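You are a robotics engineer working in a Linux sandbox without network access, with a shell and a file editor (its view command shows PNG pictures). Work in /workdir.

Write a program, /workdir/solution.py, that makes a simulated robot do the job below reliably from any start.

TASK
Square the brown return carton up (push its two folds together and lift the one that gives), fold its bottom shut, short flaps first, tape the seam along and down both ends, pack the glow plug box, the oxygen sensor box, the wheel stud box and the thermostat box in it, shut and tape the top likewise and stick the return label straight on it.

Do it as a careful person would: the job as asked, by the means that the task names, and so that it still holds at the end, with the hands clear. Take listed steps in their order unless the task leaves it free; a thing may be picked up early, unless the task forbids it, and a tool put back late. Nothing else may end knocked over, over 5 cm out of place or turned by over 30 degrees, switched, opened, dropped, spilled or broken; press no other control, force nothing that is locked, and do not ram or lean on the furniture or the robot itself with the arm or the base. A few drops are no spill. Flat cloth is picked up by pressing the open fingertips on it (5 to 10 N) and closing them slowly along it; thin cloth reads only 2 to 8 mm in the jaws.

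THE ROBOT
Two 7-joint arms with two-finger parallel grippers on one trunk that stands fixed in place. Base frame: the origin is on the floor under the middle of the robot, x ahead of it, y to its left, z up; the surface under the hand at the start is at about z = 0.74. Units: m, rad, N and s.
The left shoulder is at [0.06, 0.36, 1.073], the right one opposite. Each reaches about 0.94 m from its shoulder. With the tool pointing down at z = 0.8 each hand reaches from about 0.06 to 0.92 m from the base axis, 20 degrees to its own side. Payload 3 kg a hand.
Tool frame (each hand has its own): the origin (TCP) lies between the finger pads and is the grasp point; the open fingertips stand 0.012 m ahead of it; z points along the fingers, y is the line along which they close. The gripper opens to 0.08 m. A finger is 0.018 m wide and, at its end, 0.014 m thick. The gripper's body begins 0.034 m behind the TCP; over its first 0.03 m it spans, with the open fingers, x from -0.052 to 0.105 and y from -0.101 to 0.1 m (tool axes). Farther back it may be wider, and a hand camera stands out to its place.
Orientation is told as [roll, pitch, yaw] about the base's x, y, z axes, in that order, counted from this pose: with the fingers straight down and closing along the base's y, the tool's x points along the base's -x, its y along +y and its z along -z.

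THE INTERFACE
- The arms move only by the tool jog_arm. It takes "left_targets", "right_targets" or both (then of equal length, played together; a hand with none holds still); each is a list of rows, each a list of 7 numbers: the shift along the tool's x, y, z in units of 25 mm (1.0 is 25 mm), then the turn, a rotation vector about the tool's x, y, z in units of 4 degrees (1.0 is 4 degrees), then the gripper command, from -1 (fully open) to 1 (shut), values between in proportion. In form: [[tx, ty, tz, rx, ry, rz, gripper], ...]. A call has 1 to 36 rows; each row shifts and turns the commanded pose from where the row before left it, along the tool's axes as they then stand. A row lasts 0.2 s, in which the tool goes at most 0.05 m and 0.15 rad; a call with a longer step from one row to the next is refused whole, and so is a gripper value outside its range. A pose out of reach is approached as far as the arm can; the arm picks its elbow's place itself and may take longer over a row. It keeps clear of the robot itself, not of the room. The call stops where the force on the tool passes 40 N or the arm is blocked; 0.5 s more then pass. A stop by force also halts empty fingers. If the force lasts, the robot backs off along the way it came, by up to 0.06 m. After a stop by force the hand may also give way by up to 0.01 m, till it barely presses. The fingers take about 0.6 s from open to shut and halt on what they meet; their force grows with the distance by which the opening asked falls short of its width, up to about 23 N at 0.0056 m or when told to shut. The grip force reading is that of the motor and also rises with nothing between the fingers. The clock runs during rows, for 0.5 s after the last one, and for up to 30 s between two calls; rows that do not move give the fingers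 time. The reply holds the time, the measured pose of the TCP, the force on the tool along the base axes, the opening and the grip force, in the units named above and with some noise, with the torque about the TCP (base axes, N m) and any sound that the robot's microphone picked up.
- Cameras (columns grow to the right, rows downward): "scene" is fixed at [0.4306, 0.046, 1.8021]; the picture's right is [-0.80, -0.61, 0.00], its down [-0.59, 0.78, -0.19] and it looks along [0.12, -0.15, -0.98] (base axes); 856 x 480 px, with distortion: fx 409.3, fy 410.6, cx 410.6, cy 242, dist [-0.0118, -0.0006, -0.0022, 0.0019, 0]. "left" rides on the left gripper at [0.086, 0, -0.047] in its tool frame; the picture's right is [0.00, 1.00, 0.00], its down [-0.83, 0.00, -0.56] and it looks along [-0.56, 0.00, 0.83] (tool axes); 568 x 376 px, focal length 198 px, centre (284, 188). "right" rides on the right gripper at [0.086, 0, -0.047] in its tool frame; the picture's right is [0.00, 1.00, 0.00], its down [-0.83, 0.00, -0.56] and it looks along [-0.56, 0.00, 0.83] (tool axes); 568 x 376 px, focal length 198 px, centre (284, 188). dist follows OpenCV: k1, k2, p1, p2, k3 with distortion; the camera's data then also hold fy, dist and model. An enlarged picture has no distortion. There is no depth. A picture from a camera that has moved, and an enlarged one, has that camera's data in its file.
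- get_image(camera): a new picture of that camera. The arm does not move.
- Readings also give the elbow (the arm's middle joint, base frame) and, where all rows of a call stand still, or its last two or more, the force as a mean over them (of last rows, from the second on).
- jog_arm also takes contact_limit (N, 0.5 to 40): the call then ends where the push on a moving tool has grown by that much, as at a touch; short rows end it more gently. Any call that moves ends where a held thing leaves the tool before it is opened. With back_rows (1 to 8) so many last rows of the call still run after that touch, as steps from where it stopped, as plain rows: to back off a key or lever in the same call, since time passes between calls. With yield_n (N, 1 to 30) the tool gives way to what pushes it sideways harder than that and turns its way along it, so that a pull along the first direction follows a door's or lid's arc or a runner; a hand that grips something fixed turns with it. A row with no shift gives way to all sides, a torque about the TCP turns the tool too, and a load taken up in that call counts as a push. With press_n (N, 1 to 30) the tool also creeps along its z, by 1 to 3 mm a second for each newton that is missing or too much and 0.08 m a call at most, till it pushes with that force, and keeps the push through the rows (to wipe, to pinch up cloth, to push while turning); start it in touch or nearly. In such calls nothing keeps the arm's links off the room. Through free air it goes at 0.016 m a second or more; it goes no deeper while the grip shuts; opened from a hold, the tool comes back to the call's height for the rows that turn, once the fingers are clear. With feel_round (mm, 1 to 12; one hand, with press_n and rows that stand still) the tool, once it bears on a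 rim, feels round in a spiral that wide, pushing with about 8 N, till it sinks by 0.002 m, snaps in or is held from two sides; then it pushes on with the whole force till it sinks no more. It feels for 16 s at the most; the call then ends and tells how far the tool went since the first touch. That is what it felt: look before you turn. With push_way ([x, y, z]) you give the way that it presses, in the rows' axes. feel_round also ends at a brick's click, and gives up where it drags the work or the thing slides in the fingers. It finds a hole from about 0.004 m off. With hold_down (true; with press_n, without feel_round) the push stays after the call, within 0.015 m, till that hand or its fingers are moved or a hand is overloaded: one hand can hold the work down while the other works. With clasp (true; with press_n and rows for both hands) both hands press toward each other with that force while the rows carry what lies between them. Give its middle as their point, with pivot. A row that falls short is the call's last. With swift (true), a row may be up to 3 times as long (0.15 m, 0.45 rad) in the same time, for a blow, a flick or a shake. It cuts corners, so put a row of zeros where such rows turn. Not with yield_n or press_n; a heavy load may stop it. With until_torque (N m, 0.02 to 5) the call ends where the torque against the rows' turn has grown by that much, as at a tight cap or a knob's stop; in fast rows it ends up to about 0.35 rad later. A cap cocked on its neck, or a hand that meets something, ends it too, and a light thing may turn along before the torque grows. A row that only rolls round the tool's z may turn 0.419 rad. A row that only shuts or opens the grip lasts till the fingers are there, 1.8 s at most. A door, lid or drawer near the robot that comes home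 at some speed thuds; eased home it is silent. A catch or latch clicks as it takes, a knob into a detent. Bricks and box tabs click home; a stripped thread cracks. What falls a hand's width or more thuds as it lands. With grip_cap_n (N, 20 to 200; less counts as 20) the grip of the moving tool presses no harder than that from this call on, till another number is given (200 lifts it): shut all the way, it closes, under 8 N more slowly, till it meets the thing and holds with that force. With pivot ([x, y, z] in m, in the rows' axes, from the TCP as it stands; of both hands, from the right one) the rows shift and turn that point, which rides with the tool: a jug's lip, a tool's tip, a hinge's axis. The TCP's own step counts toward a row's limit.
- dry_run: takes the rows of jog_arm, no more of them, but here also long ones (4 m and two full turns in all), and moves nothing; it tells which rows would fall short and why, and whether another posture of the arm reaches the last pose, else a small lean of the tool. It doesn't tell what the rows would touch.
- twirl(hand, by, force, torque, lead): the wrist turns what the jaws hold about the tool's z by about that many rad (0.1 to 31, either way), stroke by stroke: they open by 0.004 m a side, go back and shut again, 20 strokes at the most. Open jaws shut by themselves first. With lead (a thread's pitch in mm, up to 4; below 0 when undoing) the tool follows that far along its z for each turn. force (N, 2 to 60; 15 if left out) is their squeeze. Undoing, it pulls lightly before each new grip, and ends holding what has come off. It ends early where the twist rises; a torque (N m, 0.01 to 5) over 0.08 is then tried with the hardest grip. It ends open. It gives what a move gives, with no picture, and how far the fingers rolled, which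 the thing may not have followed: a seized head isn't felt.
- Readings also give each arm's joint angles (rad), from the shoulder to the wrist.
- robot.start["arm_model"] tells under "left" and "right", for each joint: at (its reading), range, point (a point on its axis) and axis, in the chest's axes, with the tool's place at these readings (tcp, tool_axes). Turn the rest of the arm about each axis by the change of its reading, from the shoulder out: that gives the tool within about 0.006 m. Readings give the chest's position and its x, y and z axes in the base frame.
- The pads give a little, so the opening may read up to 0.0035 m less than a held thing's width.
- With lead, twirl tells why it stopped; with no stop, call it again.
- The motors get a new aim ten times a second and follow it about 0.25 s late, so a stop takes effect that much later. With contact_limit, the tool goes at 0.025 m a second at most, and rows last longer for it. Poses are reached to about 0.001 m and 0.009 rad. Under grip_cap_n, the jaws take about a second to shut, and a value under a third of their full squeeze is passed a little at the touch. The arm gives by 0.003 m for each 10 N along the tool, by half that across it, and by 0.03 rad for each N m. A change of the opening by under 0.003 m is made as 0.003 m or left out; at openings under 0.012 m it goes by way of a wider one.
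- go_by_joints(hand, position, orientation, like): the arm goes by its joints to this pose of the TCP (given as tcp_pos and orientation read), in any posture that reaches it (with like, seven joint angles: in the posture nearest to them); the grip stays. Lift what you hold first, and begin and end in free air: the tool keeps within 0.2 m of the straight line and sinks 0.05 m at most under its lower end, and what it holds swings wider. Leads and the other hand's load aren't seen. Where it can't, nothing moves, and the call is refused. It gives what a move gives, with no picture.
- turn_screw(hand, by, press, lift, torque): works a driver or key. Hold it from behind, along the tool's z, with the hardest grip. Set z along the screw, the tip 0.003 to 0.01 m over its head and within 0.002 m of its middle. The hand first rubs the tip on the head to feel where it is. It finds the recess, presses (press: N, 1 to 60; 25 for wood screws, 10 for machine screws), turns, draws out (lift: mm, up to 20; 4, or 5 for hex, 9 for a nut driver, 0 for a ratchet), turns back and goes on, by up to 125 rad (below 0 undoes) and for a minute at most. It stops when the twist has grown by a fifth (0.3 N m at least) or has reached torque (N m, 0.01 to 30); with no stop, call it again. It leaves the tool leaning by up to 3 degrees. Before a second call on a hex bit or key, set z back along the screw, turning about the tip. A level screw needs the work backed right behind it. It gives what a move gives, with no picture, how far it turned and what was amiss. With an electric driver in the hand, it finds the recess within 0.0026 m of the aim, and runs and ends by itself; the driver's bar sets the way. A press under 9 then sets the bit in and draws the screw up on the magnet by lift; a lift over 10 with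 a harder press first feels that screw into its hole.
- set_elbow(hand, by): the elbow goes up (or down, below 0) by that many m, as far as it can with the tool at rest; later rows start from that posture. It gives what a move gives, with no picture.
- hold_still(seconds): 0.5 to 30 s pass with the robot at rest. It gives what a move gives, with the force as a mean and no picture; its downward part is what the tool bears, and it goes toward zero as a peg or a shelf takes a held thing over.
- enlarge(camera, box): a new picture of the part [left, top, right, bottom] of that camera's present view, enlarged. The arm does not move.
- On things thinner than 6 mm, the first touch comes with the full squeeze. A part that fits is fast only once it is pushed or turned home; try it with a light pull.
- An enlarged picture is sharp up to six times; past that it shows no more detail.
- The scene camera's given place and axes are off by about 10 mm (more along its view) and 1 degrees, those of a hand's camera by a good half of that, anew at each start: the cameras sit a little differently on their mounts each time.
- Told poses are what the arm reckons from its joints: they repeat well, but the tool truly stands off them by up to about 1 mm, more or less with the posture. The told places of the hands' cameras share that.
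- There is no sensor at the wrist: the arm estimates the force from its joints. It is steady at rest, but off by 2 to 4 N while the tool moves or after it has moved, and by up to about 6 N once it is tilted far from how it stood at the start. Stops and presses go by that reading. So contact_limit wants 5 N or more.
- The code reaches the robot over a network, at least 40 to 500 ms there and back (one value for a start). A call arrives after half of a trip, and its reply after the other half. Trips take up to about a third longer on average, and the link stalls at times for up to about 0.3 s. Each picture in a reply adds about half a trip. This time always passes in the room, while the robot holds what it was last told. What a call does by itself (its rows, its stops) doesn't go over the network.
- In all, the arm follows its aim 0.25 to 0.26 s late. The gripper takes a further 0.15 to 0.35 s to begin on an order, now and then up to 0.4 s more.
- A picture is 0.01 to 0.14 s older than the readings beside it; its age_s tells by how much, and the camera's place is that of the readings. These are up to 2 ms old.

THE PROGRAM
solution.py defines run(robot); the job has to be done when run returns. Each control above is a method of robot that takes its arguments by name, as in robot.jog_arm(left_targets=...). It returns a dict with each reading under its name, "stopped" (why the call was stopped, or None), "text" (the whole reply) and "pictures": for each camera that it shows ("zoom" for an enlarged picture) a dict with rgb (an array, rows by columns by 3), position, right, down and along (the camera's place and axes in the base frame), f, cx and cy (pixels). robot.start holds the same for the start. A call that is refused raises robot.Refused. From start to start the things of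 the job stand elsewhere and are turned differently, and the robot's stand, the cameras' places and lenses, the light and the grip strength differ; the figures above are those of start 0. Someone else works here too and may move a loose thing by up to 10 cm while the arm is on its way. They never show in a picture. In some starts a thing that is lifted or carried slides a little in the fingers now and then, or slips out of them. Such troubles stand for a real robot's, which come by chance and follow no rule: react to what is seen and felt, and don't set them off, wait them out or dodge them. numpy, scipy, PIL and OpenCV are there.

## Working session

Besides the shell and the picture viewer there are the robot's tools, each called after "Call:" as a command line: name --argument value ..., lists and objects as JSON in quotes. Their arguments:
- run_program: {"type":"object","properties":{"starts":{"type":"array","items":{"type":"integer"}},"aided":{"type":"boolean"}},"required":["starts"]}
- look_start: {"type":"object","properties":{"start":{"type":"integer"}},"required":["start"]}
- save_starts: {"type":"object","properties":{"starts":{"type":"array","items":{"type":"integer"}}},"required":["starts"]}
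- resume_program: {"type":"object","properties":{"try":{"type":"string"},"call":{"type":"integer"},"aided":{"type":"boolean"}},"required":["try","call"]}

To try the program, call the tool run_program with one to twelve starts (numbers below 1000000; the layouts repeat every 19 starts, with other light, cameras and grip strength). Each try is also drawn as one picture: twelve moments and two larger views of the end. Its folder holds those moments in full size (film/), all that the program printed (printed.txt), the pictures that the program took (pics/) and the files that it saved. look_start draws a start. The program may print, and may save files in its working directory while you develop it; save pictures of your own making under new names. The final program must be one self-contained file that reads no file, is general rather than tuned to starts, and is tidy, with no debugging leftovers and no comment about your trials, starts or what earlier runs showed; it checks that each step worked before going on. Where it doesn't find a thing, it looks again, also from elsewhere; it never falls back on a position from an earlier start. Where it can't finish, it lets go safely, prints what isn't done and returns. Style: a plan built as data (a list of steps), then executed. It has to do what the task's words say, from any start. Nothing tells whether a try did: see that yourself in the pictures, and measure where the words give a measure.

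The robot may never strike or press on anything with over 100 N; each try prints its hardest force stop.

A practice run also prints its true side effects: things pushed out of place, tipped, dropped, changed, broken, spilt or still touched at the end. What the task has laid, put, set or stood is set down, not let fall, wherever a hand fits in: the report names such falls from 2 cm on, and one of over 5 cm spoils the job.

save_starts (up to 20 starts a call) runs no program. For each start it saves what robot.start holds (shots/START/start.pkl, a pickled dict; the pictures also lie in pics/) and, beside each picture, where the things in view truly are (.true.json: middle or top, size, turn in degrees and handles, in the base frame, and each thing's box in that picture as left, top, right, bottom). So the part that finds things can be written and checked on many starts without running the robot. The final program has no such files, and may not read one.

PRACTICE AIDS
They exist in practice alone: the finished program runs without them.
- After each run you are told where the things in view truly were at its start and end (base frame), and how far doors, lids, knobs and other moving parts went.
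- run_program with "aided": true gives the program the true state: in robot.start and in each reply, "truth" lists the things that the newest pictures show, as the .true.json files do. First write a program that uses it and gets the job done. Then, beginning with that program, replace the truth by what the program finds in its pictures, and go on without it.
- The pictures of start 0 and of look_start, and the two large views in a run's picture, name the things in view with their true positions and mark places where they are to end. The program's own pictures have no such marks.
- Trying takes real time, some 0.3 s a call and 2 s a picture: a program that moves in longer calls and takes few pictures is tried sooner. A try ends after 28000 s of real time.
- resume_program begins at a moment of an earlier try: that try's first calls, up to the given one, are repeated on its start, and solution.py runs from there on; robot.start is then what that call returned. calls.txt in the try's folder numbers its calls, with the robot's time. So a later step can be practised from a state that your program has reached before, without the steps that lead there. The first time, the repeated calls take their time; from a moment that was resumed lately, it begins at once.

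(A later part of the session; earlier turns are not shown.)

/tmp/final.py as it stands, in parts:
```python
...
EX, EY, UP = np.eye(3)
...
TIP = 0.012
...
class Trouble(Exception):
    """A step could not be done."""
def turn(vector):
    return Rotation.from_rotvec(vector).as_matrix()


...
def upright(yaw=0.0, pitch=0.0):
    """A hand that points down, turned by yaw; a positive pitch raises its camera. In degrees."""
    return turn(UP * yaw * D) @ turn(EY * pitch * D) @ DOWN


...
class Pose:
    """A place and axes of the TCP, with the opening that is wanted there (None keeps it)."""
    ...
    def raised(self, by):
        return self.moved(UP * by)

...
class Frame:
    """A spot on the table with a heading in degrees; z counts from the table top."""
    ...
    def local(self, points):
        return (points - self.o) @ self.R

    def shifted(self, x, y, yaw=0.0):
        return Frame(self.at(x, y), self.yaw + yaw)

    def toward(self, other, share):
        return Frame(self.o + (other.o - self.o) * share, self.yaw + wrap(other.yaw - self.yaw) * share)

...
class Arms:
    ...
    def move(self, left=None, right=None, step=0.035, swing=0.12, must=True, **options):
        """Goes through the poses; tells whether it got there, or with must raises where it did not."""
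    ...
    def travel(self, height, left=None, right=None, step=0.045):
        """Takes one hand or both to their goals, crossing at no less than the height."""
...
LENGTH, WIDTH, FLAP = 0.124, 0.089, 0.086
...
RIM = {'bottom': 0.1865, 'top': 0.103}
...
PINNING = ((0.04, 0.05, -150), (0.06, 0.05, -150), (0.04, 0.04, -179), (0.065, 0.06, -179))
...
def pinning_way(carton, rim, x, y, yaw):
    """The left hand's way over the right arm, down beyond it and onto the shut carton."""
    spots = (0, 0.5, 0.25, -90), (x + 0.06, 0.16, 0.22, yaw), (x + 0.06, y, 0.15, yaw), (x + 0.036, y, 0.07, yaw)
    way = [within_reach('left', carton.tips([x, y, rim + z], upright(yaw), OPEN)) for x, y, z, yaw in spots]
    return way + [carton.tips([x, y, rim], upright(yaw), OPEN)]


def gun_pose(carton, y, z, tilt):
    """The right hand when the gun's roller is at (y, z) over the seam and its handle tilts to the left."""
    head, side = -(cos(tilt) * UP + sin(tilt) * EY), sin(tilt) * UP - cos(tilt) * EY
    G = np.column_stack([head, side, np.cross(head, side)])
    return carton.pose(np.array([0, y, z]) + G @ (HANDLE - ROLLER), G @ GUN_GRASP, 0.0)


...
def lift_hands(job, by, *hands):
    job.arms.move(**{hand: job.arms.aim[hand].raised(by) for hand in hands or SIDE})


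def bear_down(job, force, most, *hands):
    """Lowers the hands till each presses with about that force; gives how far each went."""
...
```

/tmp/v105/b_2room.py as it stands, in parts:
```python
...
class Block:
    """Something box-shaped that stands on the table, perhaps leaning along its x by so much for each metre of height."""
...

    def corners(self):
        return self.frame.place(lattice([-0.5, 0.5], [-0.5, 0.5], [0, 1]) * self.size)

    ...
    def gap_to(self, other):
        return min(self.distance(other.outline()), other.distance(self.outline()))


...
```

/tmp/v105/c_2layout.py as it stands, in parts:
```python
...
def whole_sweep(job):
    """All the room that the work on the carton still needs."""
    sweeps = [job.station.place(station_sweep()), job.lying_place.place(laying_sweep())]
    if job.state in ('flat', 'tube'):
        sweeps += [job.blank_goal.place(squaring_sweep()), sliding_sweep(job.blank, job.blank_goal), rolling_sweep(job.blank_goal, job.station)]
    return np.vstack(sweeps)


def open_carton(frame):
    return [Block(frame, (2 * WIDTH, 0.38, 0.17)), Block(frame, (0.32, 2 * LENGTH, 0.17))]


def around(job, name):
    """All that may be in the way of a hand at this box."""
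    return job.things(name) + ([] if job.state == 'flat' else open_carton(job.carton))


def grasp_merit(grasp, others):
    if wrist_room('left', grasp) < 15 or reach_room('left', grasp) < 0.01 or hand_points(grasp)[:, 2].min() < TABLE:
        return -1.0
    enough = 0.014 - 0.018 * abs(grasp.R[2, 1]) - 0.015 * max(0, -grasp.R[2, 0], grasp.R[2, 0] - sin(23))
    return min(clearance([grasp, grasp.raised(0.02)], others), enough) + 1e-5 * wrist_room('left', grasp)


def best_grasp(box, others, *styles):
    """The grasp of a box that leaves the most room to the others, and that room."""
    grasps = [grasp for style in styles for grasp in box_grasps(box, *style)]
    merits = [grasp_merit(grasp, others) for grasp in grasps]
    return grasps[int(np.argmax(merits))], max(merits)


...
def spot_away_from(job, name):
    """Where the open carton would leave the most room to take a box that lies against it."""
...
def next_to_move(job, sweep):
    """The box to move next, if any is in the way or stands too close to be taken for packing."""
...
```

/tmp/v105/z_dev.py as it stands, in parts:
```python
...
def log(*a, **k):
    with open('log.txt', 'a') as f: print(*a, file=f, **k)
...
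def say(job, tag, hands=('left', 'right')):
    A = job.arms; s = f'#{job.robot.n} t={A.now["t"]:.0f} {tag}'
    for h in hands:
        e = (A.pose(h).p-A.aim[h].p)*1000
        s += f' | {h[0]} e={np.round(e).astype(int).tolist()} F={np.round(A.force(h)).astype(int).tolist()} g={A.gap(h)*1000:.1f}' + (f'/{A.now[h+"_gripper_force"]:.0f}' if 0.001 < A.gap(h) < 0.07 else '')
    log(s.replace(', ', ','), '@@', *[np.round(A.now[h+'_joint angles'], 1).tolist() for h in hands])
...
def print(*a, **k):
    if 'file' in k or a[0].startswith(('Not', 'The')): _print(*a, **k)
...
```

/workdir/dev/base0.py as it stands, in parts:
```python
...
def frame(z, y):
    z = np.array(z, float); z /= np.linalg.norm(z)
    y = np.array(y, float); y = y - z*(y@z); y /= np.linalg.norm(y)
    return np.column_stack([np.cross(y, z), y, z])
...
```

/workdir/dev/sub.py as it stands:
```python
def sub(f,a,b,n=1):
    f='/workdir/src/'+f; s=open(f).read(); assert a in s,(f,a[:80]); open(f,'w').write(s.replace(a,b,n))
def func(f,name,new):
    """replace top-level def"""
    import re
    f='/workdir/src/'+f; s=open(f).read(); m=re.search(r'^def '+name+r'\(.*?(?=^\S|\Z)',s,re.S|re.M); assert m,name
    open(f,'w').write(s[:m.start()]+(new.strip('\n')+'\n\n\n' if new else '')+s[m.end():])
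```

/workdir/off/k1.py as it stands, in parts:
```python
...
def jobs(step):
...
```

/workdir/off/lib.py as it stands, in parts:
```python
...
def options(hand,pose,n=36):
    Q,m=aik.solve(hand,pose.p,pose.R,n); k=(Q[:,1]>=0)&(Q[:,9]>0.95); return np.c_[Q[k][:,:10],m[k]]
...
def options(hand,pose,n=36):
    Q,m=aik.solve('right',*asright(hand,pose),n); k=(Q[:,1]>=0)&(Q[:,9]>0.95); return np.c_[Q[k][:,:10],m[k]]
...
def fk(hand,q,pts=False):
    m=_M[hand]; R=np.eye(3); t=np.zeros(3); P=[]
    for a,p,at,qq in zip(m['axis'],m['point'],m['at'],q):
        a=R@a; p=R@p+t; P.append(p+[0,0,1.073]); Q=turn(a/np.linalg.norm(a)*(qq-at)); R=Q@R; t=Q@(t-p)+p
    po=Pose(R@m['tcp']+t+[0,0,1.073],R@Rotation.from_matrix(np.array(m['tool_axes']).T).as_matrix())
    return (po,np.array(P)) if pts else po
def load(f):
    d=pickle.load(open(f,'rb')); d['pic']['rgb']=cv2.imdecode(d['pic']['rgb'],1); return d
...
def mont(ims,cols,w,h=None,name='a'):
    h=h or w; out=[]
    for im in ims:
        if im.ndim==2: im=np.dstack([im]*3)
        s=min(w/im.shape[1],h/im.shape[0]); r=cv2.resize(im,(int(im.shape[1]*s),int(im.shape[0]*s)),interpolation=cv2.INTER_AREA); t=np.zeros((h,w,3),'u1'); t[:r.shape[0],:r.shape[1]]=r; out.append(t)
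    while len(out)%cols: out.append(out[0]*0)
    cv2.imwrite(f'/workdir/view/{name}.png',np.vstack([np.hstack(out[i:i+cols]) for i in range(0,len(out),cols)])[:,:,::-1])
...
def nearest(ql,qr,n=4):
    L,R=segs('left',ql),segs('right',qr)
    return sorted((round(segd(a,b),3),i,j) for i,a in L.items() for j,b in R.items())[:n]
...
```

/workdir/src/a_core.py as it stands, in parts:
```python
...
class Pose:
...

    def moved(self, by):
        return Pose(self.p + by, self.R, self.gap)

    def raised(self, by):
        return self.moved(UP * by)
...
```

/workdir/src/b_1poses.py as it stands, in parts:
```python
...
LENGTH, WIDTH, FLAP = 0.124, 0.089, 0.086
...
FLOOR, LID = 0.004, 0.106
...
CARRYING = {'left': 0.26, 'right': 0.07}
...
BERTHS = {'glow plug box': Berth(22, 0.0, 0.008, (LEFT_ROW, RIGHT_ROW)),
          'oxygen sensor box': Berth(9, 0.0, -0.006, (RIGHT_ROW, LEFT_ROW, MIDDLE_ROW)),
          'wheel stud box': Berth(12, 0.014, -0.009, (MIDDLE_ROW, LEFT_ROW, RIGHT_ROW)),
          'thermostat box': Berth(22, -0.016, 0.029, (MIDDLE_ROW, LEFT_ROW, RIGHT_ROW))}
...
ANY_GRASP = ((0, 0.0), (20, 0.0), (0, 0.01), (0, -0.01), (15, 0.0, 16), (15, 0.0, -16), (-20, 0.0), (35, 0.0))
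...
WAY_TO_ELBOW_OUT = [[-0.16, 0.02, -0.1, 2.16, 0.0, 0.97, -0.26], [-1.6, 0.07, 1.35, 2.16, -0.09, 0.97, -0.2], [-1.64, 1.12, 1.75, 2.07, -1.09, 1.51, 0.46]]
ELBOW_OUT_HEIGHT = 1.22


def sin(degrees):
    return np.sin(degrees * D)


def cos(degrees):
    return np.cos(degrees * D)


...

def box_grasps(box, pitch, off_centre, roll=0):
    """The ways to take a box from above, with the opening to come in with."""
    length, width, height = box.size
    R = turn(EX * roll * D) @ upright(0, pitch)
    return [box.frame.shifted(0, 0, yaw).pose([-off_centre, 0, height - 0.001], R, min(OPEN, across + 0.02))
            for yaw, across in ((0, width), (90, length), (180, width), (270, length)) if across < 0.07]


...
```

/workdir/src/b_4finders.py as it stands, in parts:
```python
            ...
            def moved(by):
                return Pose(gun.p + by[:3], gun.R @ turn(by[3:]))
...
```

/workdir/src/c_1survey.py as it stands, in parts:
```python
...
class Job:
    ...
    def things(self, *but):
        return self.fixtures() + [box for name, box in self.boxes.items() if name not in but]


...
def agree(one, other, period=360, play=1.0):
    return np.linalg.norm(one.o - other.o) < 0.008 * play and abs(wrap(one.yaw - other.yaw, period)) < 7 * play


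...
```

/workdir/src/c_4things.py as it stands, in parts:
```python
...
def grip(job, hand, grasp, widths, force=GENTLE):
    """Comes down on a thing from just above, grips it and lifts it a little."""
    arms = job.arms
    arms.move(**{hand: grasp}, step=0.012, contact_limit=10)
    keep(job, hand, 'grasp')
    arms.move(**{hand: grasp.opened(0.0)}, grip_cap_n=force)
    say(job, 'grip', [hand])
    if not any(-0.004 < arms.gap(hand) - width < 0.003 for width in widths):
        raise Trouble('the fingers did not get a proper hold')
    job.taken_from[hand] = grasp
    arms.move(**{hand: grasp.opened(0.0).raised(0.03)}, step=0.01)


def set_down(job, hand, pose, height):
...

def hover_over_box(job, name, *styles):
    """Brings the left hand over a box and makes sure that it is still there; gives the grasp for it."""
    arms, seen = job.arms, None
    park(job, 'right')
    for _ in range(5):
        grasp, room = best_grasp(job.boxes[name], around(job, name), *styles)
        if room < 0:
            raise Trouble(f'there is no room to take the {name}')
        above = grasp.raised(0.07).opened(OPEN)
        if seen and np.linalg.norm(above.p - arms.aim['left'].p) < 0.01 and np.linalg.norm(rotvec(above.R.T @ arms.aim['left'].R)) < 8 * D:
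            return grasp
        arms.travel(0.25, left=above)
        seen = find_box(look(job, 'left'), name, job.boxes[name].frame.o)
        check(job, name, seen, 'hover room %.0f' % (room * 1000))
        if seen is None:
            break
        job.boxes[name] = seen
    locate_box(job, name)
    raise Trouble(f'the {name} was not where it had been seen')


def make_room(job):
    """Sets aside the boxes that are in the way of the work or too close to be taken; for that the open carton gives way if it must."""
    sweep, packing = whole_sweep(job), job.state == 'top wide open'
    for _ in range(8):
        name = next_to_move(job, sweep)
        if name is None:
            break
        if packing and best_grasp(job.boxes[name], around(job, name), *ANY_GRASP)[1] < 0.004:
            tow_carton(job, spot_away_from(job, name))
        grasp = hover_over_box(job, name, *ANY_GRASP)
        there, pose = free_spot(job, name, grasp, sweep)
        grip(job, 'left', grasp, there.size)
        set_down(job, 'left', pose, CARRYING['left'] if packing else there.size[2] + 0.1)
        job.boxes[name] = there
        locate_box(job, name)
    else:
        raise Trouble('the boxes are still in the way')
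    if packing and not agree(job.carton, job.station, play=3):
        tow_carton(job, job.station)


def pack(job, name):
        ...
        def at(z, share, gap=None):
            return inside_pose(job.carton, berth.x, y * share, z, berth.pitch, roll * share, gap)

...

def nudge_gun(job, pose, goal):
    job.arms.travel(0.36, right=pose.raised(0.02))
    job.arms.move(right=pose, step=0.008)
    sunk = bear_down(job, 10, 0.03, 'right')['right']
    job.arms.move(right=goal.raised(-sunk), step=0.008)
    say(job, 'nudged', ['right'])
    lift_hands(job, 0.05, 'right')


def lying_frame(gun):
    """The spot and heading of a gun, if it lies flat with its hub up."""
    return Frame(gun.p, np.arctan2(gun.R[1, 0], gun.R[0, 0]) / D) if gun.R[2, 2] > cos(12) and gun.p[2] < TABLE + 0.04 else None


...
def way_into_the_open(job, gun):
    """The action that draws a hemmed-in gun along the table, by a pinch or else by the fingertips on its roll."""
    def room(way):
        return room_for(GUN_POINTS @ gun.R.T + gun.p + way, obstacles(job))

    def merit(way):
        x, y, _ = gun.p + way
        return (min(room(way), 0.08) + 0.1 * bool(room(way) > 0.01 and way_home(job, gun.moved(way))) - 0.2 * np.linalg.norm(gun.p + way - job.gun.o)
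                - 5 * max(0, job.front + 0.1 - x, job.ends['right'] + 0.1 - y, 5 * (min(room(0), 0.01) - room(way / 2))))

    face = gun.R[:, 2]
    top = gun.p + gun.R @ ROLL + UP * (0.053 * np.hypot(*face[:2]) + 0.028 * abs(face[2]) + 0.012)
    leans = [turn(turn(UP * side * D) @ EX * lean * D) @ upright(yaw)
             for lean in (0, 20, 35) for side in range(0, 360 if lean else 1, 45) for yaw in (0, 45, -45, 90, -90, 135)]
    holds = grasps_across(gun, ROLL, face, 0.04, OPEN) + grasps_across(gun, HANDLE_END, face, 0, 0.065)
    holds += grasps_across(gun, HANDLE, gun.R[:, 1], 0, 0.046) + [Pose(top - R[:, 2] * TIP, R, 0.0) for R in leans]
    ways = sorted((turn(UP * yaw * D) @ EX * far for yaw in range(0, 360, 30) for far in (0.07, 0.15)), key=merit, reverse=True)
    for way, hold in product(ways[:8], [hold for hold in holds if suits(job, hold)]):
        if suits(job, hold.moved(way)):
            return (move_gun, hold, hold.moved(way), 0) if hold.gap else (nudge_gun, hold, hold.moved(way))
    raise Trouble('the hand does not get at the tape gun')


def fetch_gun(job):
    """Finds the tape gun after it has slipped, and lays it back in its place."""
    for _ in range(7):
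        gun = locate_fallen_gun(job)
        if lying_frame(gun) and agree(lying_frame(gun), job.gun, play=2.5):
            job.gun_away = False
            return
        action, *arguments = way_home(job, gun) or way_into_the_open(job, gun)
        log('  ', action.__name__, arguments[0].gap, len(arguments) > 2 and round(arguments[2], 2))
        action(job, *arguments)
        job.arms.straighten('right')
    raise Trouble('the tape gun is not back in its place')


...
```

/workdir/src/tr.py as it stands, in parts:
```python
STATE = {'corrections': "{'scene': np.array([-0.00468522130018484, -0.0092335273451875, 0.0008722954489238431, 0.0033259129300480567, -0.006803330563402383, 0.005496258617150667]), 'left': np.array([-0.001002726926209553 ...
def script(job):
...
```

```bash
cd /workdir && cat src/c_2layout.py; ls runs/108_start265/*.png
```

```text
# ---------------------------------------------------------------- where to work

ORIGIN = Frame((0, 0), 0)
STATION_X, STATION_Y = (0.485, 0.645), (-0.25, -0.15)


def sheet(x0, x1, y0, y1, z):
    return lattice(np.linspace(x0, x1, 12), np.linspace(y0, y1, 16), [z])


def low_points(poses, *more):
    """The points of the hands at these poses about the origin, and more, that are low enough to meet something."""
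    points = np.vstack([ORIGIN.local(hand_points(pose)) for pose in poses] + list(more))
    return points[(points[:, 2] < 0.11) | (points[:, 0] > 0.15)]


def squaring_sweep():
    poses = [pose for stage in ((2, -0.008), (30,), (60,), (95,)) for pose in squaring_poses(ORIGIN, *stage)]
    poses += [rolled_pose(ORIGIN.shifted(0, -SHIFT - 0.01), WIDTH, 0, pinch_pose(0.05, back)) for back in (0, 0.04)]
    return low_points(poses, sheet(-0.14, 0.14, -0.315, 0.135, 0))


def station_sweep():
    poses = [rolled_pose(ORIGIN, MIDDLE_TO_FLAP_END, 0, clasp_pose(hand, off)) for hand in SIDE for off in (0, 0.02)]
    poses += [splay_pose(ORIGIN, hand, kind, -SPLAY[kind][hand]) for hand in SIDE for kind in SPLAY]
    return low_points(poses, sheet(-0.1, 0.1, -0.135, 0.135, 0), sheet(-0.175, 0.175, -0.21, 0.21, RIM['top'] - 0.015))


def closing_sweep():
    rim = RIM['top']
    poses = [folding_pose(ORIGIN, hand, kind, rim, angle) for hand in SIDE for kind in SPLAY for angle in (-60, -30, 0, 30)]
    poses += [gun_pose(ORIGIN, LENGTH + y, rim + z, 70) for y, z in ((0.006, -0.045), (0.03, -0.045), (0.07, 0))]
    return low_points(poses + [seam_pose(ORIGIN, rim)], sheet(-0.03, 0.03, LENGTH, LENGTH + 0.2, rim - 0.06))


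def laying_sweep():
    poses = [rolled_pose(ORIGIN, WIDTH + off, 90, clasp_pose(hand, off)) for hand in SIDE for off in (0, 0.012)]
    poses += [rolled_pose(ORIGIN, WIDTH, 0, pinch_pose(0.05, back)) for back in (0, 0.04)]
    return low_points(poses, sheet(-0.14, 0.06, -0.135, 0.135, 0))


def room_for(points, blocks):
    return min(block.distance(points) for block in blocks)


def in_the_way(job, points):
    return [name for name, box in job.boxes.items() if box.distance(points) < 0.014]


def sliding_sweep(blank, goal):
    return np.vstack([blank.toward(goal, share).place(sheet(-0.136, 0.136, -0.29, 0.12, 0)) for share in (0.25, 0.5, 0.75)])


def rolling_sweep(goal, station):
    tube = goal.shifted(0, -SHIFT - 0.01)
    return np.vstack([tube.toward(station.shifted(-0.1, 0), share).place(sheet(-0.14, 0.14, -0.13, 0.13, 0)) for share in (0.3, 0.6)])


def crowding(lying):
    """How much too near the left wrist comes to the right arm's foot when it takes the lying carton there."""
    return max(0, 0.225 - np.linalg.norm((lying.at(-0.36, LENGTH) - SHOULDER['right'])[:2]))


def choose_station(job):
    """The spot for the standing carton: in reach of both arms, well on the table and clear of the fixtures."""
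    sweep, closing, fixtures = station_sweep(), closing_sweep(), job.fixtures()

    def merit(station):
        points = station.place(sweep)
        room = min(room_for(points, fixtures), room_for(station.place(closing), fixtures), 0.025)
        far = np.linalg.norm((station.o - SHOULDER['left'])[:2])
        return (room - 2 * max(0, far - 0.775) - 2 * max(0, job.front + 0.125 - station.o[0])
                - 0.06 * np.linalg.norm(station.o[:2] - [0.58, -0.2]) - 0.001 * len(in_the_way(job, points)))

    spots = lattice(np.linspace(*STATION_X, 17), np.linspace(*STATION_Y, 9), [0])
    return max((Frame(spot, np.interp(spot[0], [0.48, 0.525, 0.56], [1, 2, 7])) for spot in spots), key=merit)


def choose_lying_place(job):
    """The spot near the station where the carton rests halfway through being turned over."""
    sweep, fixtures = laying_sweep(), job.fixtures()

    def merit(place):
        return (min(room_for(place.place(sweep), fixtures), 0.022) - max(0, job.front + 0.1 - place.o[0]) - crowding(place)
                - 0.05 * np.linalg.norm(job.station.local(place.o) - [0.03, 0, 0]) - 0.0002 * abs(place.yaw - job.station.yaw))

    offsets = lattice(np.linspace(-0.03, 0.06, 7), np.linspace(-0.04, 0.06, 6), [-15, -10, -5, 0, 5, 10])
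    return max((job.station.shifted(*offset) for offset in offsets), key=merit)


def choose_blank_goal(job):
    """The spot near the station where there is room to square the carton up."""
    sweep, fixtures = squaring_sweep(), job.fixtures()

    def merit(goal):
        points = np.vstack([goal.place(sweep), rolling_sweep(goal, job.station)])
        room = min(room_for(points, fixtures), room_for(sliding_sweep(job.blank, goal), fixtures) + 0.015, 0.022)
        reach = reach_room('left', squaring_poses(goal, 95)[0])
        off = job.station.local(goal.o)[:2] - [0.01, 0.09]
        return (room - max(0, 0.02 - reach) - max(0, job.front + 0.11 - goal.at(0, -0.1)[0]) - crowding(goal.shifted(0, -SHIFT))
                - 0.05 * np.linalg.norm(off) - 0.0002 * abs(goal.yaw - job.station.yaw) - 0.002 * len(in_the_way(job, points)))

    offsets = lattice(np.linspace(-0.09, 0.09, 10), np.linspace(-0.04, 0.18, 12), [-20, -15, -10, -5, 0, 5, 10])
    return max((job.station.shifted(*offset) for offset in offsets), key=merit)


def lay_out_work(job):
    job.station = choose_station(job)
    job.blank_goal, job.lying_place = choose_blank_goal(job), choose_lying_place(job)
    log('station', np.round(job.station.o[:2], 3), 'goal', np.round(job.station.local(job.blank_goal.o)[:2], 2), round(job.blank_goal.yaw), 'lying', np.round(job.station.local(job.lying_place.o)[:2], 2), round(job.lying_place.yaw))


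def whole_sweep(job):
    """All the room that the work on the carton still needs."""
    sweeps = [job.station.place(station_sweep()), job.lying_place.place(laying_sweep())]
    if job.state in ('flat', 'tube'):
        sweeps += [job.blank_goal.place(squaring_sweep()), sliding_sweep(job.blank, job.blank_goal), rolling_sweep(job.blank_goal, job.station)]
    return np.vstack(sweeps)


def open_carton(frame):
    return [Block(frame, (2 * WIDTH, 0.38, 0.17)), Block(frame, (0.32, 2 * LENGTH, 0.17))]


def around(job, name):
    """All that may be in the way of a hand at this box."""
    return job.things(name) + ([] if job.state == 'flat' else open_carton(job.carton))


def grasp_merit(grasp, others):
    if wrist_room('left', grasp) < 15 or reach_room('left', grasp) < 0.01 or hand_points(grasp)[:, 2].min() < TABLE:
        return -1.0
    enough = 0.014 - 0.018 * abs(grasp.R[2, 1]) - 0.015 * max(0, -grasp.R[2, 0], grasp.R[2, 0] - sin(23))
    return min(clearance([grasp, grasp.raised(0.02)], others), enough) + 1e-5 * wrist_room('left', grasp)


def best_grasp(box, others, *styles):
    """The grasp of a box that leaves the most room to the others, and that room."""
    grasps = [grasp for style in styles for grasp in box_grasps(box, *style)]
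    merits = [grasp_merit(grasp, others) for grasp in grasps]
    return grasps[int(np.argmax(merits))], max(merits)


def free_spot(job, name, grasp, sweep):
    """A place near a box where it is out of the way and can be taken up again, and the hand's pose there."""
    box, others = job.boxes[name], job.things(name)
    spots = lattice(np.arange(max(job.front + 0.065, 0.33), 0.9, 0.02), np.arange(-0.1, job.ends['left'] - 0.055, 0.02), [0, 45, -45, 90, -90])
    spots = sorted(spots, key=lambda spot: np.linalg.norm(spot[:2] - box.frame.o[:2]) + 0.0005 * abs(spot[2]))
    for margin, (x, y, yaw) in product((0.028, 0.017), spots):
        there = Block(Frame((x, y), box.frame.yaw + yaw), box.size)
        if x > job.front + 0.42 or there.distance(sweep) < margin or min(there.gap_to(other) for other in others) < 1.25 * margin:
            continue
        pose = there.frame.pose(box.frame.local(grasp.p), box.frame.R.T @ grasp.R, grasp.gap)
        if grasp_merit(pose, around(job, name)) > 0.008 and best_grasp(there, others + open_carton(job.station), BERTHS[name][:2])[1] > 0.011:
            return there, pose
    raise Trouble(f'there is no free place for the {name}')


def spot_away_from(job, name):
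    """Where the open carton would leave the most room to take a box that lies against it."""
    box, others = job.boxes[name], job.things(name)

    def merit(spot):
        bodies = [Block(job.carton.toward(spot, share), (2 * WIDTH, 2 * LENGTH, LID)) for share in (0.3, 1)]
        room = min(body.gap_to(other) for body in bodies for other in others + [box])
        return (min(best_grasp(box, others + open_carton(spot), *ANY_GRASP)[1], 0.01) + min(room, 0.005)
                - max(0, job.front + 0.06 - spot.o[0], STATION_X[0] - 0.04 - spot.o[0]) - 0.01 * np.linalg.norm(spot.o - job.station.o))

    return max((job.carton.shifted(x, y) for x in np.linspace(-0.09, 0.06, 6) for y in np.linspace(-0.12, 0.04, 5)), key=merit)


def next_to_move(job, sweep):
    """The box to move next, if any is in the way or stands too close to be taken for packing."""
    names = list(job.boxes)
    cramped = [name for k, name in enumerate(names)
               if best_grasp(job.boxes[name], job.things(*names[:k + 1]) + open_carton(job.station), BERTHS[name][:2])[1] < 0.007]
    wanted = in_the_way(job, sweep) + cramped
    if not wanted:
        return None
    room = {name: best_grasp(box, job.things(name), *ANY_GRASP)[1] for name, box in job.boxes.items()}
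    name = max(wanted, key=lambda name: (min(room[name], 0.005), job.boxes[name].frame.o[1]))
    if room[name] < 0.003:
        neighbours = [other for other in names if other != name and room[other] > 0.003 and job.boxes[other].gap_to(job.boxes[name]) < 0.06]
        return min(neighbours, key=lambda other: job.boxes[other].gap_to(job.boxes[name]), default=name)
    return name


runs/108_start265/fail.png
runs/108_start265/film.png
runs/108_start265/trouble126.png
runs/108_start265/trouble195.png
runs/108_start265/trouble213.png
runs/108_start265/trouble231.png
runs/108_start265/trouble54.png
runs/108_start265/trouble81.png
```

View /workdir/runs/108_start265/trouble81.png

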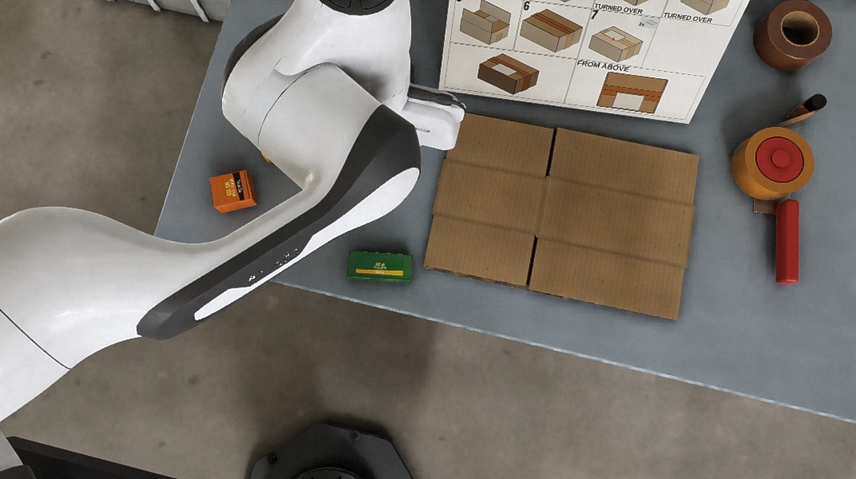

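```bash
cd /workdir && cat > off/k7.py <<'E'
exec(open('/workdir/off/lib.py').read())
run='108_start265'
fs=[int(f[-8:-4]) for f in sorted(glob.glob(f'/workdir/runs/{run}/p0*.pkl'))]; print([n for n in fs if 70<n<84 or 190<n<200])
ims=[load(f'/workdir/runs/{run}/p{n:04d}.pkl')['pic']['rgb'] for n in (77,80,81)]
mont(ims,3,480,340)
E
python3 off/k7.py
```

```text
[71, 72, 77, 80, 81, 82, 83, 194, 195, 196, 197]
```

View /workdir/view/a.png

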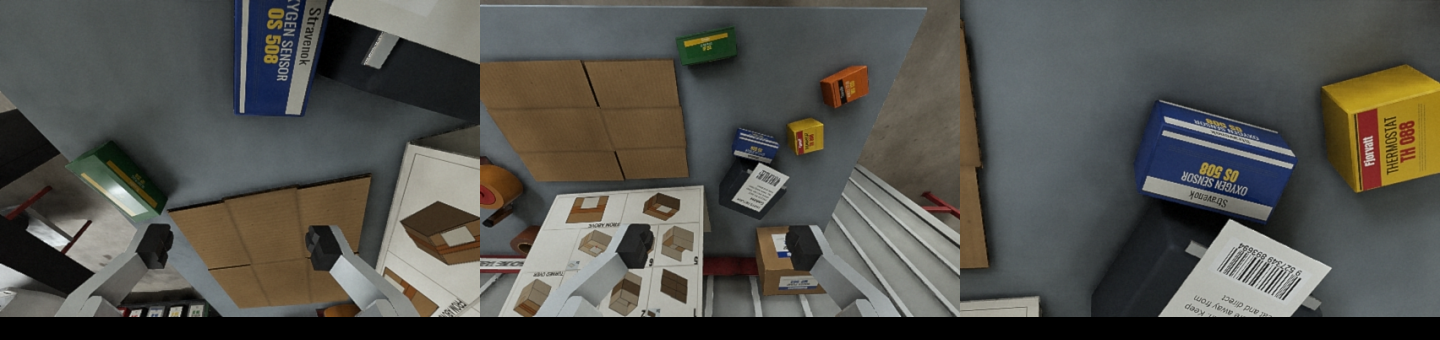

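```bash
cd /workdir && cat > off/k8.py <<'E'
exec(open('/workdir/off/lib.py').read())
def near(hand,pose,q):
    o=options(hand,pose,180); return o[np.argmin(np.abs(o[:,:7]-q).sum(1))][:7]
for c in (Frame((0.569,-0.2),8),Frame((0.5,-0.23),2),Frame((0.54,-0.24),3),Frame((0.63,-0.16),7)):
  rim=RIM['top']
  for z in (0.004,-0.008,-0.043):
    qr=near('right',gun_pose(c,LENGTH+0.02,rim+z,70),[0.1,0.9,1.1,2.0,-2.3,1.9,-2.1])
    if z==0.004: print('right pts',c.local(fk('right',qr,True)[1][[3,4]]).tolist().__repr__()[:0],np.round(c.local(fk('right',qr,True)[1][[3,4]]),2).tolist())
    print(c.o[:2],z,[(s,nearest(near('left',pinning_way(c,rim,*s)[-1],[0.5,0.9,0.4,1.3,-0.4,1.0,-1.5]),qr,2)) for s in PINNING[:2]].__repr__().replace('np.float64','').replace(' ',''))
E
python3 off/k8.py; grep -al "leant" runs/09*/log.txt runs/1*/log.txt; grep -a "leant" runs/1*/log.txt | cut -c1-120 | head; python3 - <<'E'
import pickle,glob
for s in (248,253,258,263,259,261):
    d=pickle.load(open(sorted(glob.glob(f'/workdir/runs/108_start{s}/p0*.pkl'))[0],'rb')); print(s,d['chest position'])
E
```

```text
right pts  [[-0.24, -0.03, 0.48], [-0.21, 0.31, 0.28]]
[ 0.57 -0.2 ] 0.004 [((0.04,0.05,-150),[((0.112),'fore','palm'),((0.14),'fore','fore')]),((0.06,0.05,-150),[((0.106),'fore','palm'),((0.143),'fore','fore')])]
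[ 0.57 -0.2 ] -0.008 [((0.04,0.05,-150),[((0.122),'fore','palm'),((0.143),'fore','fore')]),((0.06,0.05,-150),[((0.117),'fore','palm'),((0.147),'fore','fore')])]
[ 0.57 -0.2 ] -0.043 [((0.04,0.05,-150),[((0.152),'fore','palm'),((0.158),'fore','fore')]),((0.06,0.05,-150),[((0.148),'fore','palm'),((0.164),'fore','fore')])]
right pts  [[-0.18, -0.02, 0.49], [-0.21, 0.32, 0.29]]
[ 0.5  -0.23] 0.004 [((0.04,0.05,-150),[((0.12),'fore','palm'),((0.125),'fore','fore')]),((0.06,0.05,-150),[((0.115),'fore','palm'),((0.132),'fore','fore')])]
[ 0.5  -0.23] -0.008 [((0.04,0.05,-150),[((0.129),'fore','fore'),((0.13),'fore','palm')]),((0.06,0.05,-150),[((0.125),'fore','palm'),((0.136),'fore','fore')])]
[ 0.5  -0.23] -0.043 [((0.04,0.05,-150),[((0.137),'fore','fore'),((0.159),'fore','palm')]),((0.06,0.05,-150),[((0.146),'fore','fore'),((0.156),'fore','palm')])]
right pts  [[-0.21, -0.02, 0.49], [-0.21, 0.32, 0.29]]
[ 0.54 -0.24] 0.004 [((0.04,0.05,-150),[((0.111),'fore','palm'),((0.117),'fore','fore')]),((0.06,0.05,-150),[((0.103),'fore','palm'),((0.119),'fore','fore')])]
[ 0.54 -0.24] -0.008 [((0.04,0.05,-150),[((0.12),'fore','palm'),((0.122),'fore','fore')]),((0.06,0.05,-150),[((0.113),'fore','palm'),((0.125),'fore','fore')])]
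[ 0.54 -0.24] -0.043 [((0.04,0.05,-150),[((0.134),'fore','fore'),((0.15),'fore','palm')]),((0.06,0.05,-150),[((0.138),'fore','fore'),((0.143),'fore','palm')])]
right pts  [[-0.3, -0.03, 0.45], [-0.21, 0.31, 0.28]]
[ 0.63 -0.16] 0.004 [((0.04,0.05,-150),[((0.119),'fore','fore'),((0.121),'fore','palm')]),((0.06,0.05,-150),[((0.112),'fore','palm'),((0.114),'fore','fore')])]
[ 0.63 -0.16] -0.008 [((0.04,0.05,-150),[((0.124),'fore','fore'),((0.129),'fore','palm')]),((0.06,0.05,-150),[((0.12),'fore','fore'),((0.121),'fore','palm')])]
[ 0.63 -0.16] -0.043 [((0.04,0.05,-150),[((0.145),'fore','fore'),((0.156),'fore','palm')]),((0.06,0.05,-150),[((0.142),'fore','fore'),((0.148),'fore','palm')])]
runs/099_start163/log.txt
runs/099_start177/log.txt
runs/108_start263/log.txt
runs/108_start263/log.txt:#602   !jog_arm the right forearm leant on something, up to 8 N
runs/108_start263/log.txt:#603   !jog_arm the right forearm leant on something, up to 7 N
248 [-0.0, -0.0001, 1.073]
253 [0.0, 0.0001, 1.0731]
258 [0.0001, -0.0002, 1.0731]
263 [0.0001, 0.0, 1.0732]
259 [-0.0002, -0.0, 1.073]
261 [0.0, 0.0, 1.0729]
```

```bash
cd /workdir && grep -a -B1 "leant" runs/099_start163/log.txt runs/099_start177/log.txt | cut -c1-170 | head -8; cat > off/k8.py <<'E'
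exec(open('/workdir/off/lib.py').read())
def near(hand,pose,q,w=1):
    o=options(hand,pose,180); return o[np.argmin((np.abs(o[:,:7]-q)*w).sum(1))][:7]
for c in (Frame((0.569,-0.2),8),Frame((0.54,-0.24),3),Frame((0.63,-0.16),7)):
  rim=RIM['top']
  for q3r in (0.9,1.1,1.4):
    qr=near('right',gun_pose(c,LENGTH+0.02,rim+0.004,70),[0.1,0.9,q3r,2.0,-2.3,1.9,-2.1],[1,1,20,1,1,1,1])
    print(c.o[:2],qr[:3],[(q3,[f'{d}{a[:2]}{b[:2]}' for d,a,b in nearest(near('left',pinning_way(c,rim,*PINNING[0])[-1],[0.5,0.9,q3,1.3,-0.4,1.0,-1.5],[1,1,20,1,1,1,1]),qr,3)]) for q3 in (-0.3,0,0.4,0.7)].__repr__().replace("'",'').replace(' ',''))
E
python3 off/k8.py; sed -n 595,604p runs/108_start263/calls.txt
```

```text
runs/099_start163/log.txt-#399 t=704 grip | l e=[0,1,1] F=[0,-3,1] g=54.7/19 @@ [1.3, 0.8, -1.0, 2.3, 0.5, 0.7, -1.3]
runs/099_start163/log.txt:#405   !jog_arm the left forearm leant on something, up to 5 N
--
runs/099_start177/log.txt-#556 t=850 grip | l e=[0,2,-1] F=[1,2,0] g=41.3/17 @@ [0.8, 0.3, 0.0, 2.6, -0.7, 0.6, -0.4]
runs/099_start177/log.txt:#562   !jog_arm the left forearm leant on something, up to 10 N
runs/099_start177/log.txt-#562 t=862 in -2 | l e=[-2,0,-2] F=[1,3,0] g=41.3/17 @@ [1.0, 0.9, 0.1, 1.5, -0.8, 1.1, -1.8]
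runs/099_start177/log.txt:#563   !jog_arm the left forearm leant on something, up to 18 N
runs/099_start177/log.txt:#564   !jog_arm the left forearm leant on something, up to 16 N
[ 0.57 -0.2 ] [0.24 0.81 0.93] [(-0.3,[0.087fofo,0.136fowr,0.146fopa]),(0,[0.107fofo,0.133fopa,0.14fowr]),(0.4,[0.112fopa,0.133fofo,0.147fowr]),(0.7,[0.096fopa,0.147fofo,0.152fowr])]
[ 0.57 -0.2 ] [0.09 0.98 1.11] [(-0.3,[0.095fofo,0.141fowr,0.146fopa]),(0,[0.114fofo,0.133fopa,0.146fowr]),(0.4,[0.112fopa,0.14fofo,0.153fowr]),(0.7,[0.096fopa,0.153fofo,0.158fowr])]
[ 0.57 -0.2 ] [-0.09  1.43  1.35] [(-0.3,[0.132fofo,0.146fopa,0.161fowr]),(0,[0.133fopa,0.147fofo,0.168fowr]),(0.4,[0.112fopa,0.167fofo,0.177fowr]),(0.7,[0.096fopa,0.176foca,0.177foj7])]
[ 0.54 -0.24] [0.24 0.73 0.89] [(-0.3,[0.063fofo,0.124fowr,0.147fopa]),(0,[0.085fofo,0.126fowr,0.133fopa]),(0.4,[0.111fopa,0.112fofo,0.13fowr]),(0.7,[0.098fopa,0.123fofo,0.131fowr])]
[ 0.54 -0.24] [0.06 0.93 1.1 ] [(-0.3,[0.071fofo,0.128fowr,0.147fopa]),(0,[0.091fofo,0.131fowr,0.133fopa]),(0.4,[0.111fopa,0.117fofo,0.136fowr]),(0.7,[0.098fopa,0.128fofo,0.138fowr])]
[ 0.54 -0.24] [-0.15  1.47  1.37] [(-0.3,[0.116fofo,0.147fopa,0.151fowr]),(0,[0.131fofo,0.133fopa,0.157fowr]),(0.4,[0.111fopa,0.152fofo,0.164fowr]),(0.7,[0.097fopa,0.161fofo,0.167fowr])]
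[ 0.63 -0.16] [0.31 0.95 0.87] [(-0.3,[0.081fofo,0.131fowr,0.157fopa]),(0,[0.098fofo,0.128fowr,0.142fopa]),(0.4,[0.113fofo,0.121fopa,0.125fowr]),(0.7,[0.106fopa,0.118fofo,0.123fowr])]
[ 0.63 -0.16] [0.15 1.16 1.11] [(-0.3,[0.096fofo,0.137fowr,0.157fopa]),(0,[0.111fofo,0.136fowr,0.142fopa]),(0.4,[0.121fopa,0.125fofo,0.135fowr]),(0.7,[0.106fopa,0.129fofo,0.133fowr])]
[ 0.63 -0.16] [0.04 1.43 1.31] [(-0.3,[0.121fofo,0.149fowr,0.157fopa]),(0,[0.134fofo,0.142fopa,0.15fowr]),(0.4,[0.121fopa,0.145fofo,0.15fowr]),(0.7,[0.106fopa,0.147fofo,0.148fowr])]
595 1004.2 s dry_run
596 1008.6 s jog_arm
597 1011.0 s jog_arm
598 1011.8 s jog_arm
599 1012.6 s jog_arm
600 1013.4 s jog_arm
601 1014.2 s jog_arm
602 1015.2 s jog_arm
603 1016.2 s jog_arm
604 1017.0 s jog_arm
```

```bash
cd /workdir && python3 - <<'E'
exec(open('/workdir/dev/sub.py').read())
sub('b_1poses.py','''ELBOW_OUT_HEIGHT = 1.22
''','''ELBOW_OUT_HEIGHT = 1.22
LEANS = [turn(turn(UP * side * D) @ EX * lean * D) @ upright(yaw)
         for lean in (0, 20, 35) for side in range(0, 360 if lean else 1, 45) for yaw in range(-135, 181, 45)]
HEADINGS = [turn(UP * yaw * D) @ EX for yaw in range(0, 360, 30)]
''')
sub('b_1poses.py','''def box_grasps(''','''def fingertip_poses(spot):
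    """The ways for shut fingers to come just short of a spot from above, the most upright first."""
    return [Pose(spot + UP * 0.012 - R[:, 2] * TIP, R, 0.0) for R in LEANS]


def box_grasps(''')
sub('b_2room.py','''    def corners(self):''','''    def moved(self, by):
        return Block(Frame(self.frame.o + by, self.frame.yaw), self.size, self.lean)

    def corners(self):''')
sub('c_2layout.py','''def free_spot(''','''def hemmed_in(job, name):
    return best_grasp(job.boxes[name], around(job, name), *ANY_GRASP)[1] < 0.003


def way_to_draw(job, name):
    """The poses between which fingertips that press on a hemmed-in box slide it to where it can be taken, if there are any."""
    box, others = job.boxes[name], around(job, name)
    gaps = np.minimum([box.gap_to(other) for other in others], 0.006) - 0.002
    for far, heading in product((0.04, 0.08, 0.13), HEADINGS):
        way = heading * far
        x, y, _ = box.frame.o + way
        if (x > job.front + 0.06 and y < job.ends['left'] - 0.06 and best_grasp(box.moved(way * 0.8), others, *ANY_GRASP)[1] > 0.007
                and all(box.moved(way * share).gap_to(other) > gap for share in (0.25, 0.5, 1) for other, gap in zip(others, gaps))):
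            for pose in fingertip_poses(box.frame.at(0, 0, box.size[2]) - heading * 0.006):
                if all(grasp_merit(pose.moved(way * share - UP * 0.012), others) > 0.003 for share in (0, 0.5, 1)):
                    return pose, pose.moved(way)
    return None


def free_spot(''')
sub('c_2layout.py','''        return (min(best_grasp(box, others + open_carton(spot), *ANY_GRASP)[1], 0.01) + min(room, 0.005)
''','''        apart = min(block.gap_to(box) for block in open_carton(spot))
        return (min(best_grasp(box, others + open_carton(spot), *ANY_GRASP)[1], 0.01) + min(room, 0.005) + 0.05 * min(apart, 0.04)
''')
func('c_4things.py','make_room','''def make_room(job):
    """Sets aside the boxes that are in the way of the work or too close to be taken; for that the open carton gives way if it must."""
    sweep, packing = whole_sweep(job), job.state == 'top wide open'
    for _ in range(9):
        name = next_to_move(job, sweep)
        if name is None:
            break
        if packing and hemmed_in(job, name) and not way_to_draw(job, name):
            tow_carton(job, spot_away_from(job, name))
        way = hemmed_in(job, name) and way_to_draw(job, name)
        if way:
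            park(job, 'right')
            slide(job, 'left', *way, 7)
        else:
            set_aside(job, name, sweep, CARRYING['left'] if packing else 0.15)
        locate_box(job, name)
    else:
        raise Trouble('the boxes are still in the way')
    if packing and not agree(job.carton, job.station, play=3):
        tow_carton(job, job.station)
''')
sub('c_4things.py','''def make_room(''','''def set_aside(job, name, sweep, height):
    grasp = hover_over_box(job, name, *ANY_GRASP)
    there, pose = free_spot(job, name, grasp, sweep)
    grip(job, 'left', grasp, there.size)
    set_down(job, 'left', pose, height)
    job.boxes[name] = there


def make_room(''')
sub('c_4things.py','''def hover_over_box(''','''def slide(job, hand, pose, goal, force):
    """Presses the fingertips on a thing and draws it along the table."""
    job.arms.travel(0.36, **{hand: pose.raised(0.02)})
    job.arms.move(**{hand: pose}, step=0.004, contact_limit=9)
    sunk = bear_down(job, force, 0.03, hand)[hand]
    job.arms.move(**{hand: goal.raised(-sunk)}, step=0.008)
    say(job, 'nudged', [hand])
    lift_hands(job, 0.05, hand)


def hover_over_box(''')
sub('c_4things.py','''    arms.move(**{hand: grasp}, step=0.012, contact_limit=10)
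''','''    arms.move(**{hand: grasp.raised(0.018)}, step=0.012, contact_limit=10)
    arms.move(**{hand: grasp}, step=0.002, contact_limit=9)
''')
s=open('/workdir/src/c_4things.py').read()
a=s.index('def nudge_gun('); b=s.index('def lying_frame('); s=s[:a]+s[b:]
open('/workdir/src/c_4things.py','w').write(s)
sub('c_4things.py','''0.028 * abs(face[2]) + 0.012)
    leans = [turn(turn(UP * side * D) @ EX * lean * D) @ upright(yaw)
             for lean in (0, 20, 35) for side in range(0, 360 if lean else 1, 45) for yaw in (0, 45, -45, 90, -90, 135)]
''','''0.028 * abs(face[2]))
''')
sub('c_4things.py','[Pose(top - R[:, 2] * TIP, R, 0.0) for R in leans]','fingertip_poses(top)')
sub('c_4things.py','(turn(UP * yaw * D) @ EX * far for yaw in range(0, 360, 30) for far in (0.07, 0.15))','(heading * far for heading in HEADINGS for far in (0.07, 0.15))')
sub('c_4things.py','(nudge_gun, hold, hold.moved(way))',"(slide, 'right', hold, hold.moved(way), 10)")
sub('c_4things.py',"log('  ', action.__name__, arguments[0].gap, len(arguments) > 2 and round(arguments[2], 2))","log('  ', action.__name__ + '_gun')")
E
cat > off/k9.py <<'E'
__name__='x'; exec(open('/workdir/off/k1.py').read())
import copy, time, multiprocessing as mp
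J3,J11=jobs(3),jobs(11)
def trial(seed):
    global tow_carton, slide, set_aside, locate_box, park
    rng=np.random.default_rng(seed); mode=seed%3; l=(seed//3)%19; job=copy.deepcopy((J11 if mode else J3)[l]); acts=[]
    names=list(job.boxes); k=rng.integers(len(names)); name=names[k]
    if mode:
        for n in names[:k]: del job.boxes[n]
    box=job.boxes[name]
    solid=[b for i,b in enumerate(job.things(name)) if i!=1]+([Block(job.carton,(2*WIDTH,2*LENGTH,LID))] if mode else [Block(job.blank.shifted(0,-0.085),(0.272,0.41,0.01))])
    for _ in range(300):
        if mode<2: a=rng.uniform(0,6.3); new=box.moved(np.array([np.cos(a),np.sin(a),0])*rng.uniform(0.04,0.1))
        else:
            size=box.size[[[0,1,2],[0,2,1],[0,1,2]][rng.integers(3)]]; new=Block(Frame(box.frame.toward(job.carton,rng.uniform(0,0.8)).o+rng.normal(0,0.035,3),rng.uniform(0,360)),size)
        if min(new.gap_to(o) for o in solid)>0.002 and new.frame.o[0]>job.front+0.03 and new.frame.o[1]<job.ends['left']-0.03: break
    else: return seed,mode,l,name,None,['nospot'],True,0
    job.boxes[name]=new
    def tow_carton(job,goal): acts.append('tow'); job.carton=goal
    def park(*a): pass
    locate_box=park
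    def slide(job,hand,a,b,f):
        n=min(job.boxes,key=lambda n:np.linalg.norm(job.boxes[n].frame.o[:2]-a.p[:2])); acts.append('slide%d'%round(np.arccos(-a.R[2,2]*0.99999)/D)); job.boxes[n]=job.boxes[n].moved((b.p-a.p)*0.85)
    def set_aside(job,n,sweep,h):
        g,room=best_grasp(job.boxes[n],around(job,n),*ANY_GRASP)
        if room<0: raise Trouble('no room '+n)
        job.boxes[n],_=free_spot(job,n,g,sweep); acts.append('aside')
    t=time.time()
    try:
        make_room(job)
        if mode and best_grasp(job.boxes[name],around(job,name),BERTHS[name][:2])[1]<0: raise Trouble('pack room')
        ok=True
    except Trouble as e: acts.append(str(e)); ok=False
    return seed,mode,l,name,np.round(job.label.local(new.frame.o)[:2],2).tolist(),acts,ok,time.time()-t
if len(sys.argv)>1:
  import types; m=types.ModuleType('x'); m.trial=trial; sys.modules['x']=m
  R=mp.Pool(os.cpu_count()).map(trial,range(int(sys.argv[1])),4)
  for mode in range(3):
    r=[x for x in R if x[1]==mode]; print(mode,len(r),'fail',sum(not x[6] for x in r),collections.Counter(a for x in r for a in set(x[5])),'tmax %.1f'%max(x[7] for x in r))
  for x in [x for x in R if not x[6]][:25]: print(x[:6])
E
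nproc; time OMP_NUM_THREADS=1 python3 off/k9.py 855
```

```text
2
0 285 fail 4 Counter({'aside': 280, 'slide0': 6, 'the boxes are still in the way': 4, 'slide20': 3}) tmax 10.1
1 285 fail 4 Counter({'aside': 69, 'tow': 18, 'slide20': 10, 'slide35': 5, 'the boxes are still in the way': 3, 'slide0': 1, 'no room thermostat box': 1}) tmax 1.6
2 285 fail 6 Counter({'aside': 183, 'tow': 96, 'slide20': 21, 'slide35': 12, 'slide0': 7, 'the boxes are still in the way': 4, 'no room oxygen sensor box': 1, 'pack room': 1}) tmax 2.2
(49, 1, 16, 'glow plug box', [-0.06, 0.1], ['aside', 'aside', 'aside', 'aside', 'aside', 'aside', 'aside', 'aside', 'aside', 'the boxes are still in the way'])
(111, 0, 18, 'oxygen sensor box', [-0.07, -0.06], ['aside', 'aside', 'aside', 'aside', 'aside', 'aside', 'aside', 'aside', 'aside', 'the boxes are still in the way'])
(131, 2, 5, 'oxygen sensor box', [0.03, -0.1], ['tow', 'no room oxygen sensor box'])
(185, 2, 4, 'oxygen sensor box', [-0.07, 0.08], ['aside', 'aside', 'aside', 'aside', 'aside', 'aside', 'aside', 'aside', 'aside', 'the boxes are still in the way'])
(213, 0, 14, 'glow plug box', [-0.08, -0.01], ['aside', 'aside', 'aside', 'aside', 'aside', 'aside', 'aside', 'aside', 'aside', 'the boxes are still in the way'])
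(254, 2, 8, 'oxygen sensor box', [-0.28, 0.02], ['pack room'])
(391, 1, 16, 'glow plug box', [-0.07, 0.08], ['aside', 'aside', 'aside', 'aside', 'aside', 'aside', 'aside', 'aside', 'aside', 'the boxes are still in the way'])
(512, 2, 18, 'oxygen sensor box', [-0.07, -0.06], ['aside', 'aside', 'aside', 'aside', 'aside', 'aside', 'aside', 'aside', 'aside', 'the boxes are still in the way'])
(569, 2, 18, 'oxygen sensor box', [-0.03, 0.1], ['aside', 'aside', 'aside', 'aside', 'aside', 'aside', 'aside', 'aside', 'aside', 'the boxes are still in the way'])
(592, 1, 7, 'oxygen sensor box', [-0.09, 0.03], ['aside', 'aside', 'aside', 'aside', 'aside', 'aside', 'aside', 'aside', 'aside', 'the boxes are still in the way'])
(595, 1, 8, 'thermostat box', [0.03, 0.15], ['tow', 'no room thermostat box'])
(624, 0, 18, 'oxygen sensor box', [-0.07, -0.07], ['aside', 'aside', 'aside', 'aside', 'aside', 'aside', 'aside', 'aside', 'aside', 'the boxes are still in the way'])
(716, 2, 10, 'oxygen sensor box', [-0.1, -0.03], ['aside', 'aside', 'aside', 'aside', 'aside', 'aside', 'aside', 'aside', 'aside', 'the boxes are still in the way'])
(726, 0, 14, 'glow plug box', [-0.11, -0.01], ['aside', 'aside', 'aside', 'aside', 'aside', 'aside', 'aside', 'aside', 'aside', 'the boxes are still in the way'])
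real	4m3.938s
user	7m59.376s
sys	0m0.114s
```

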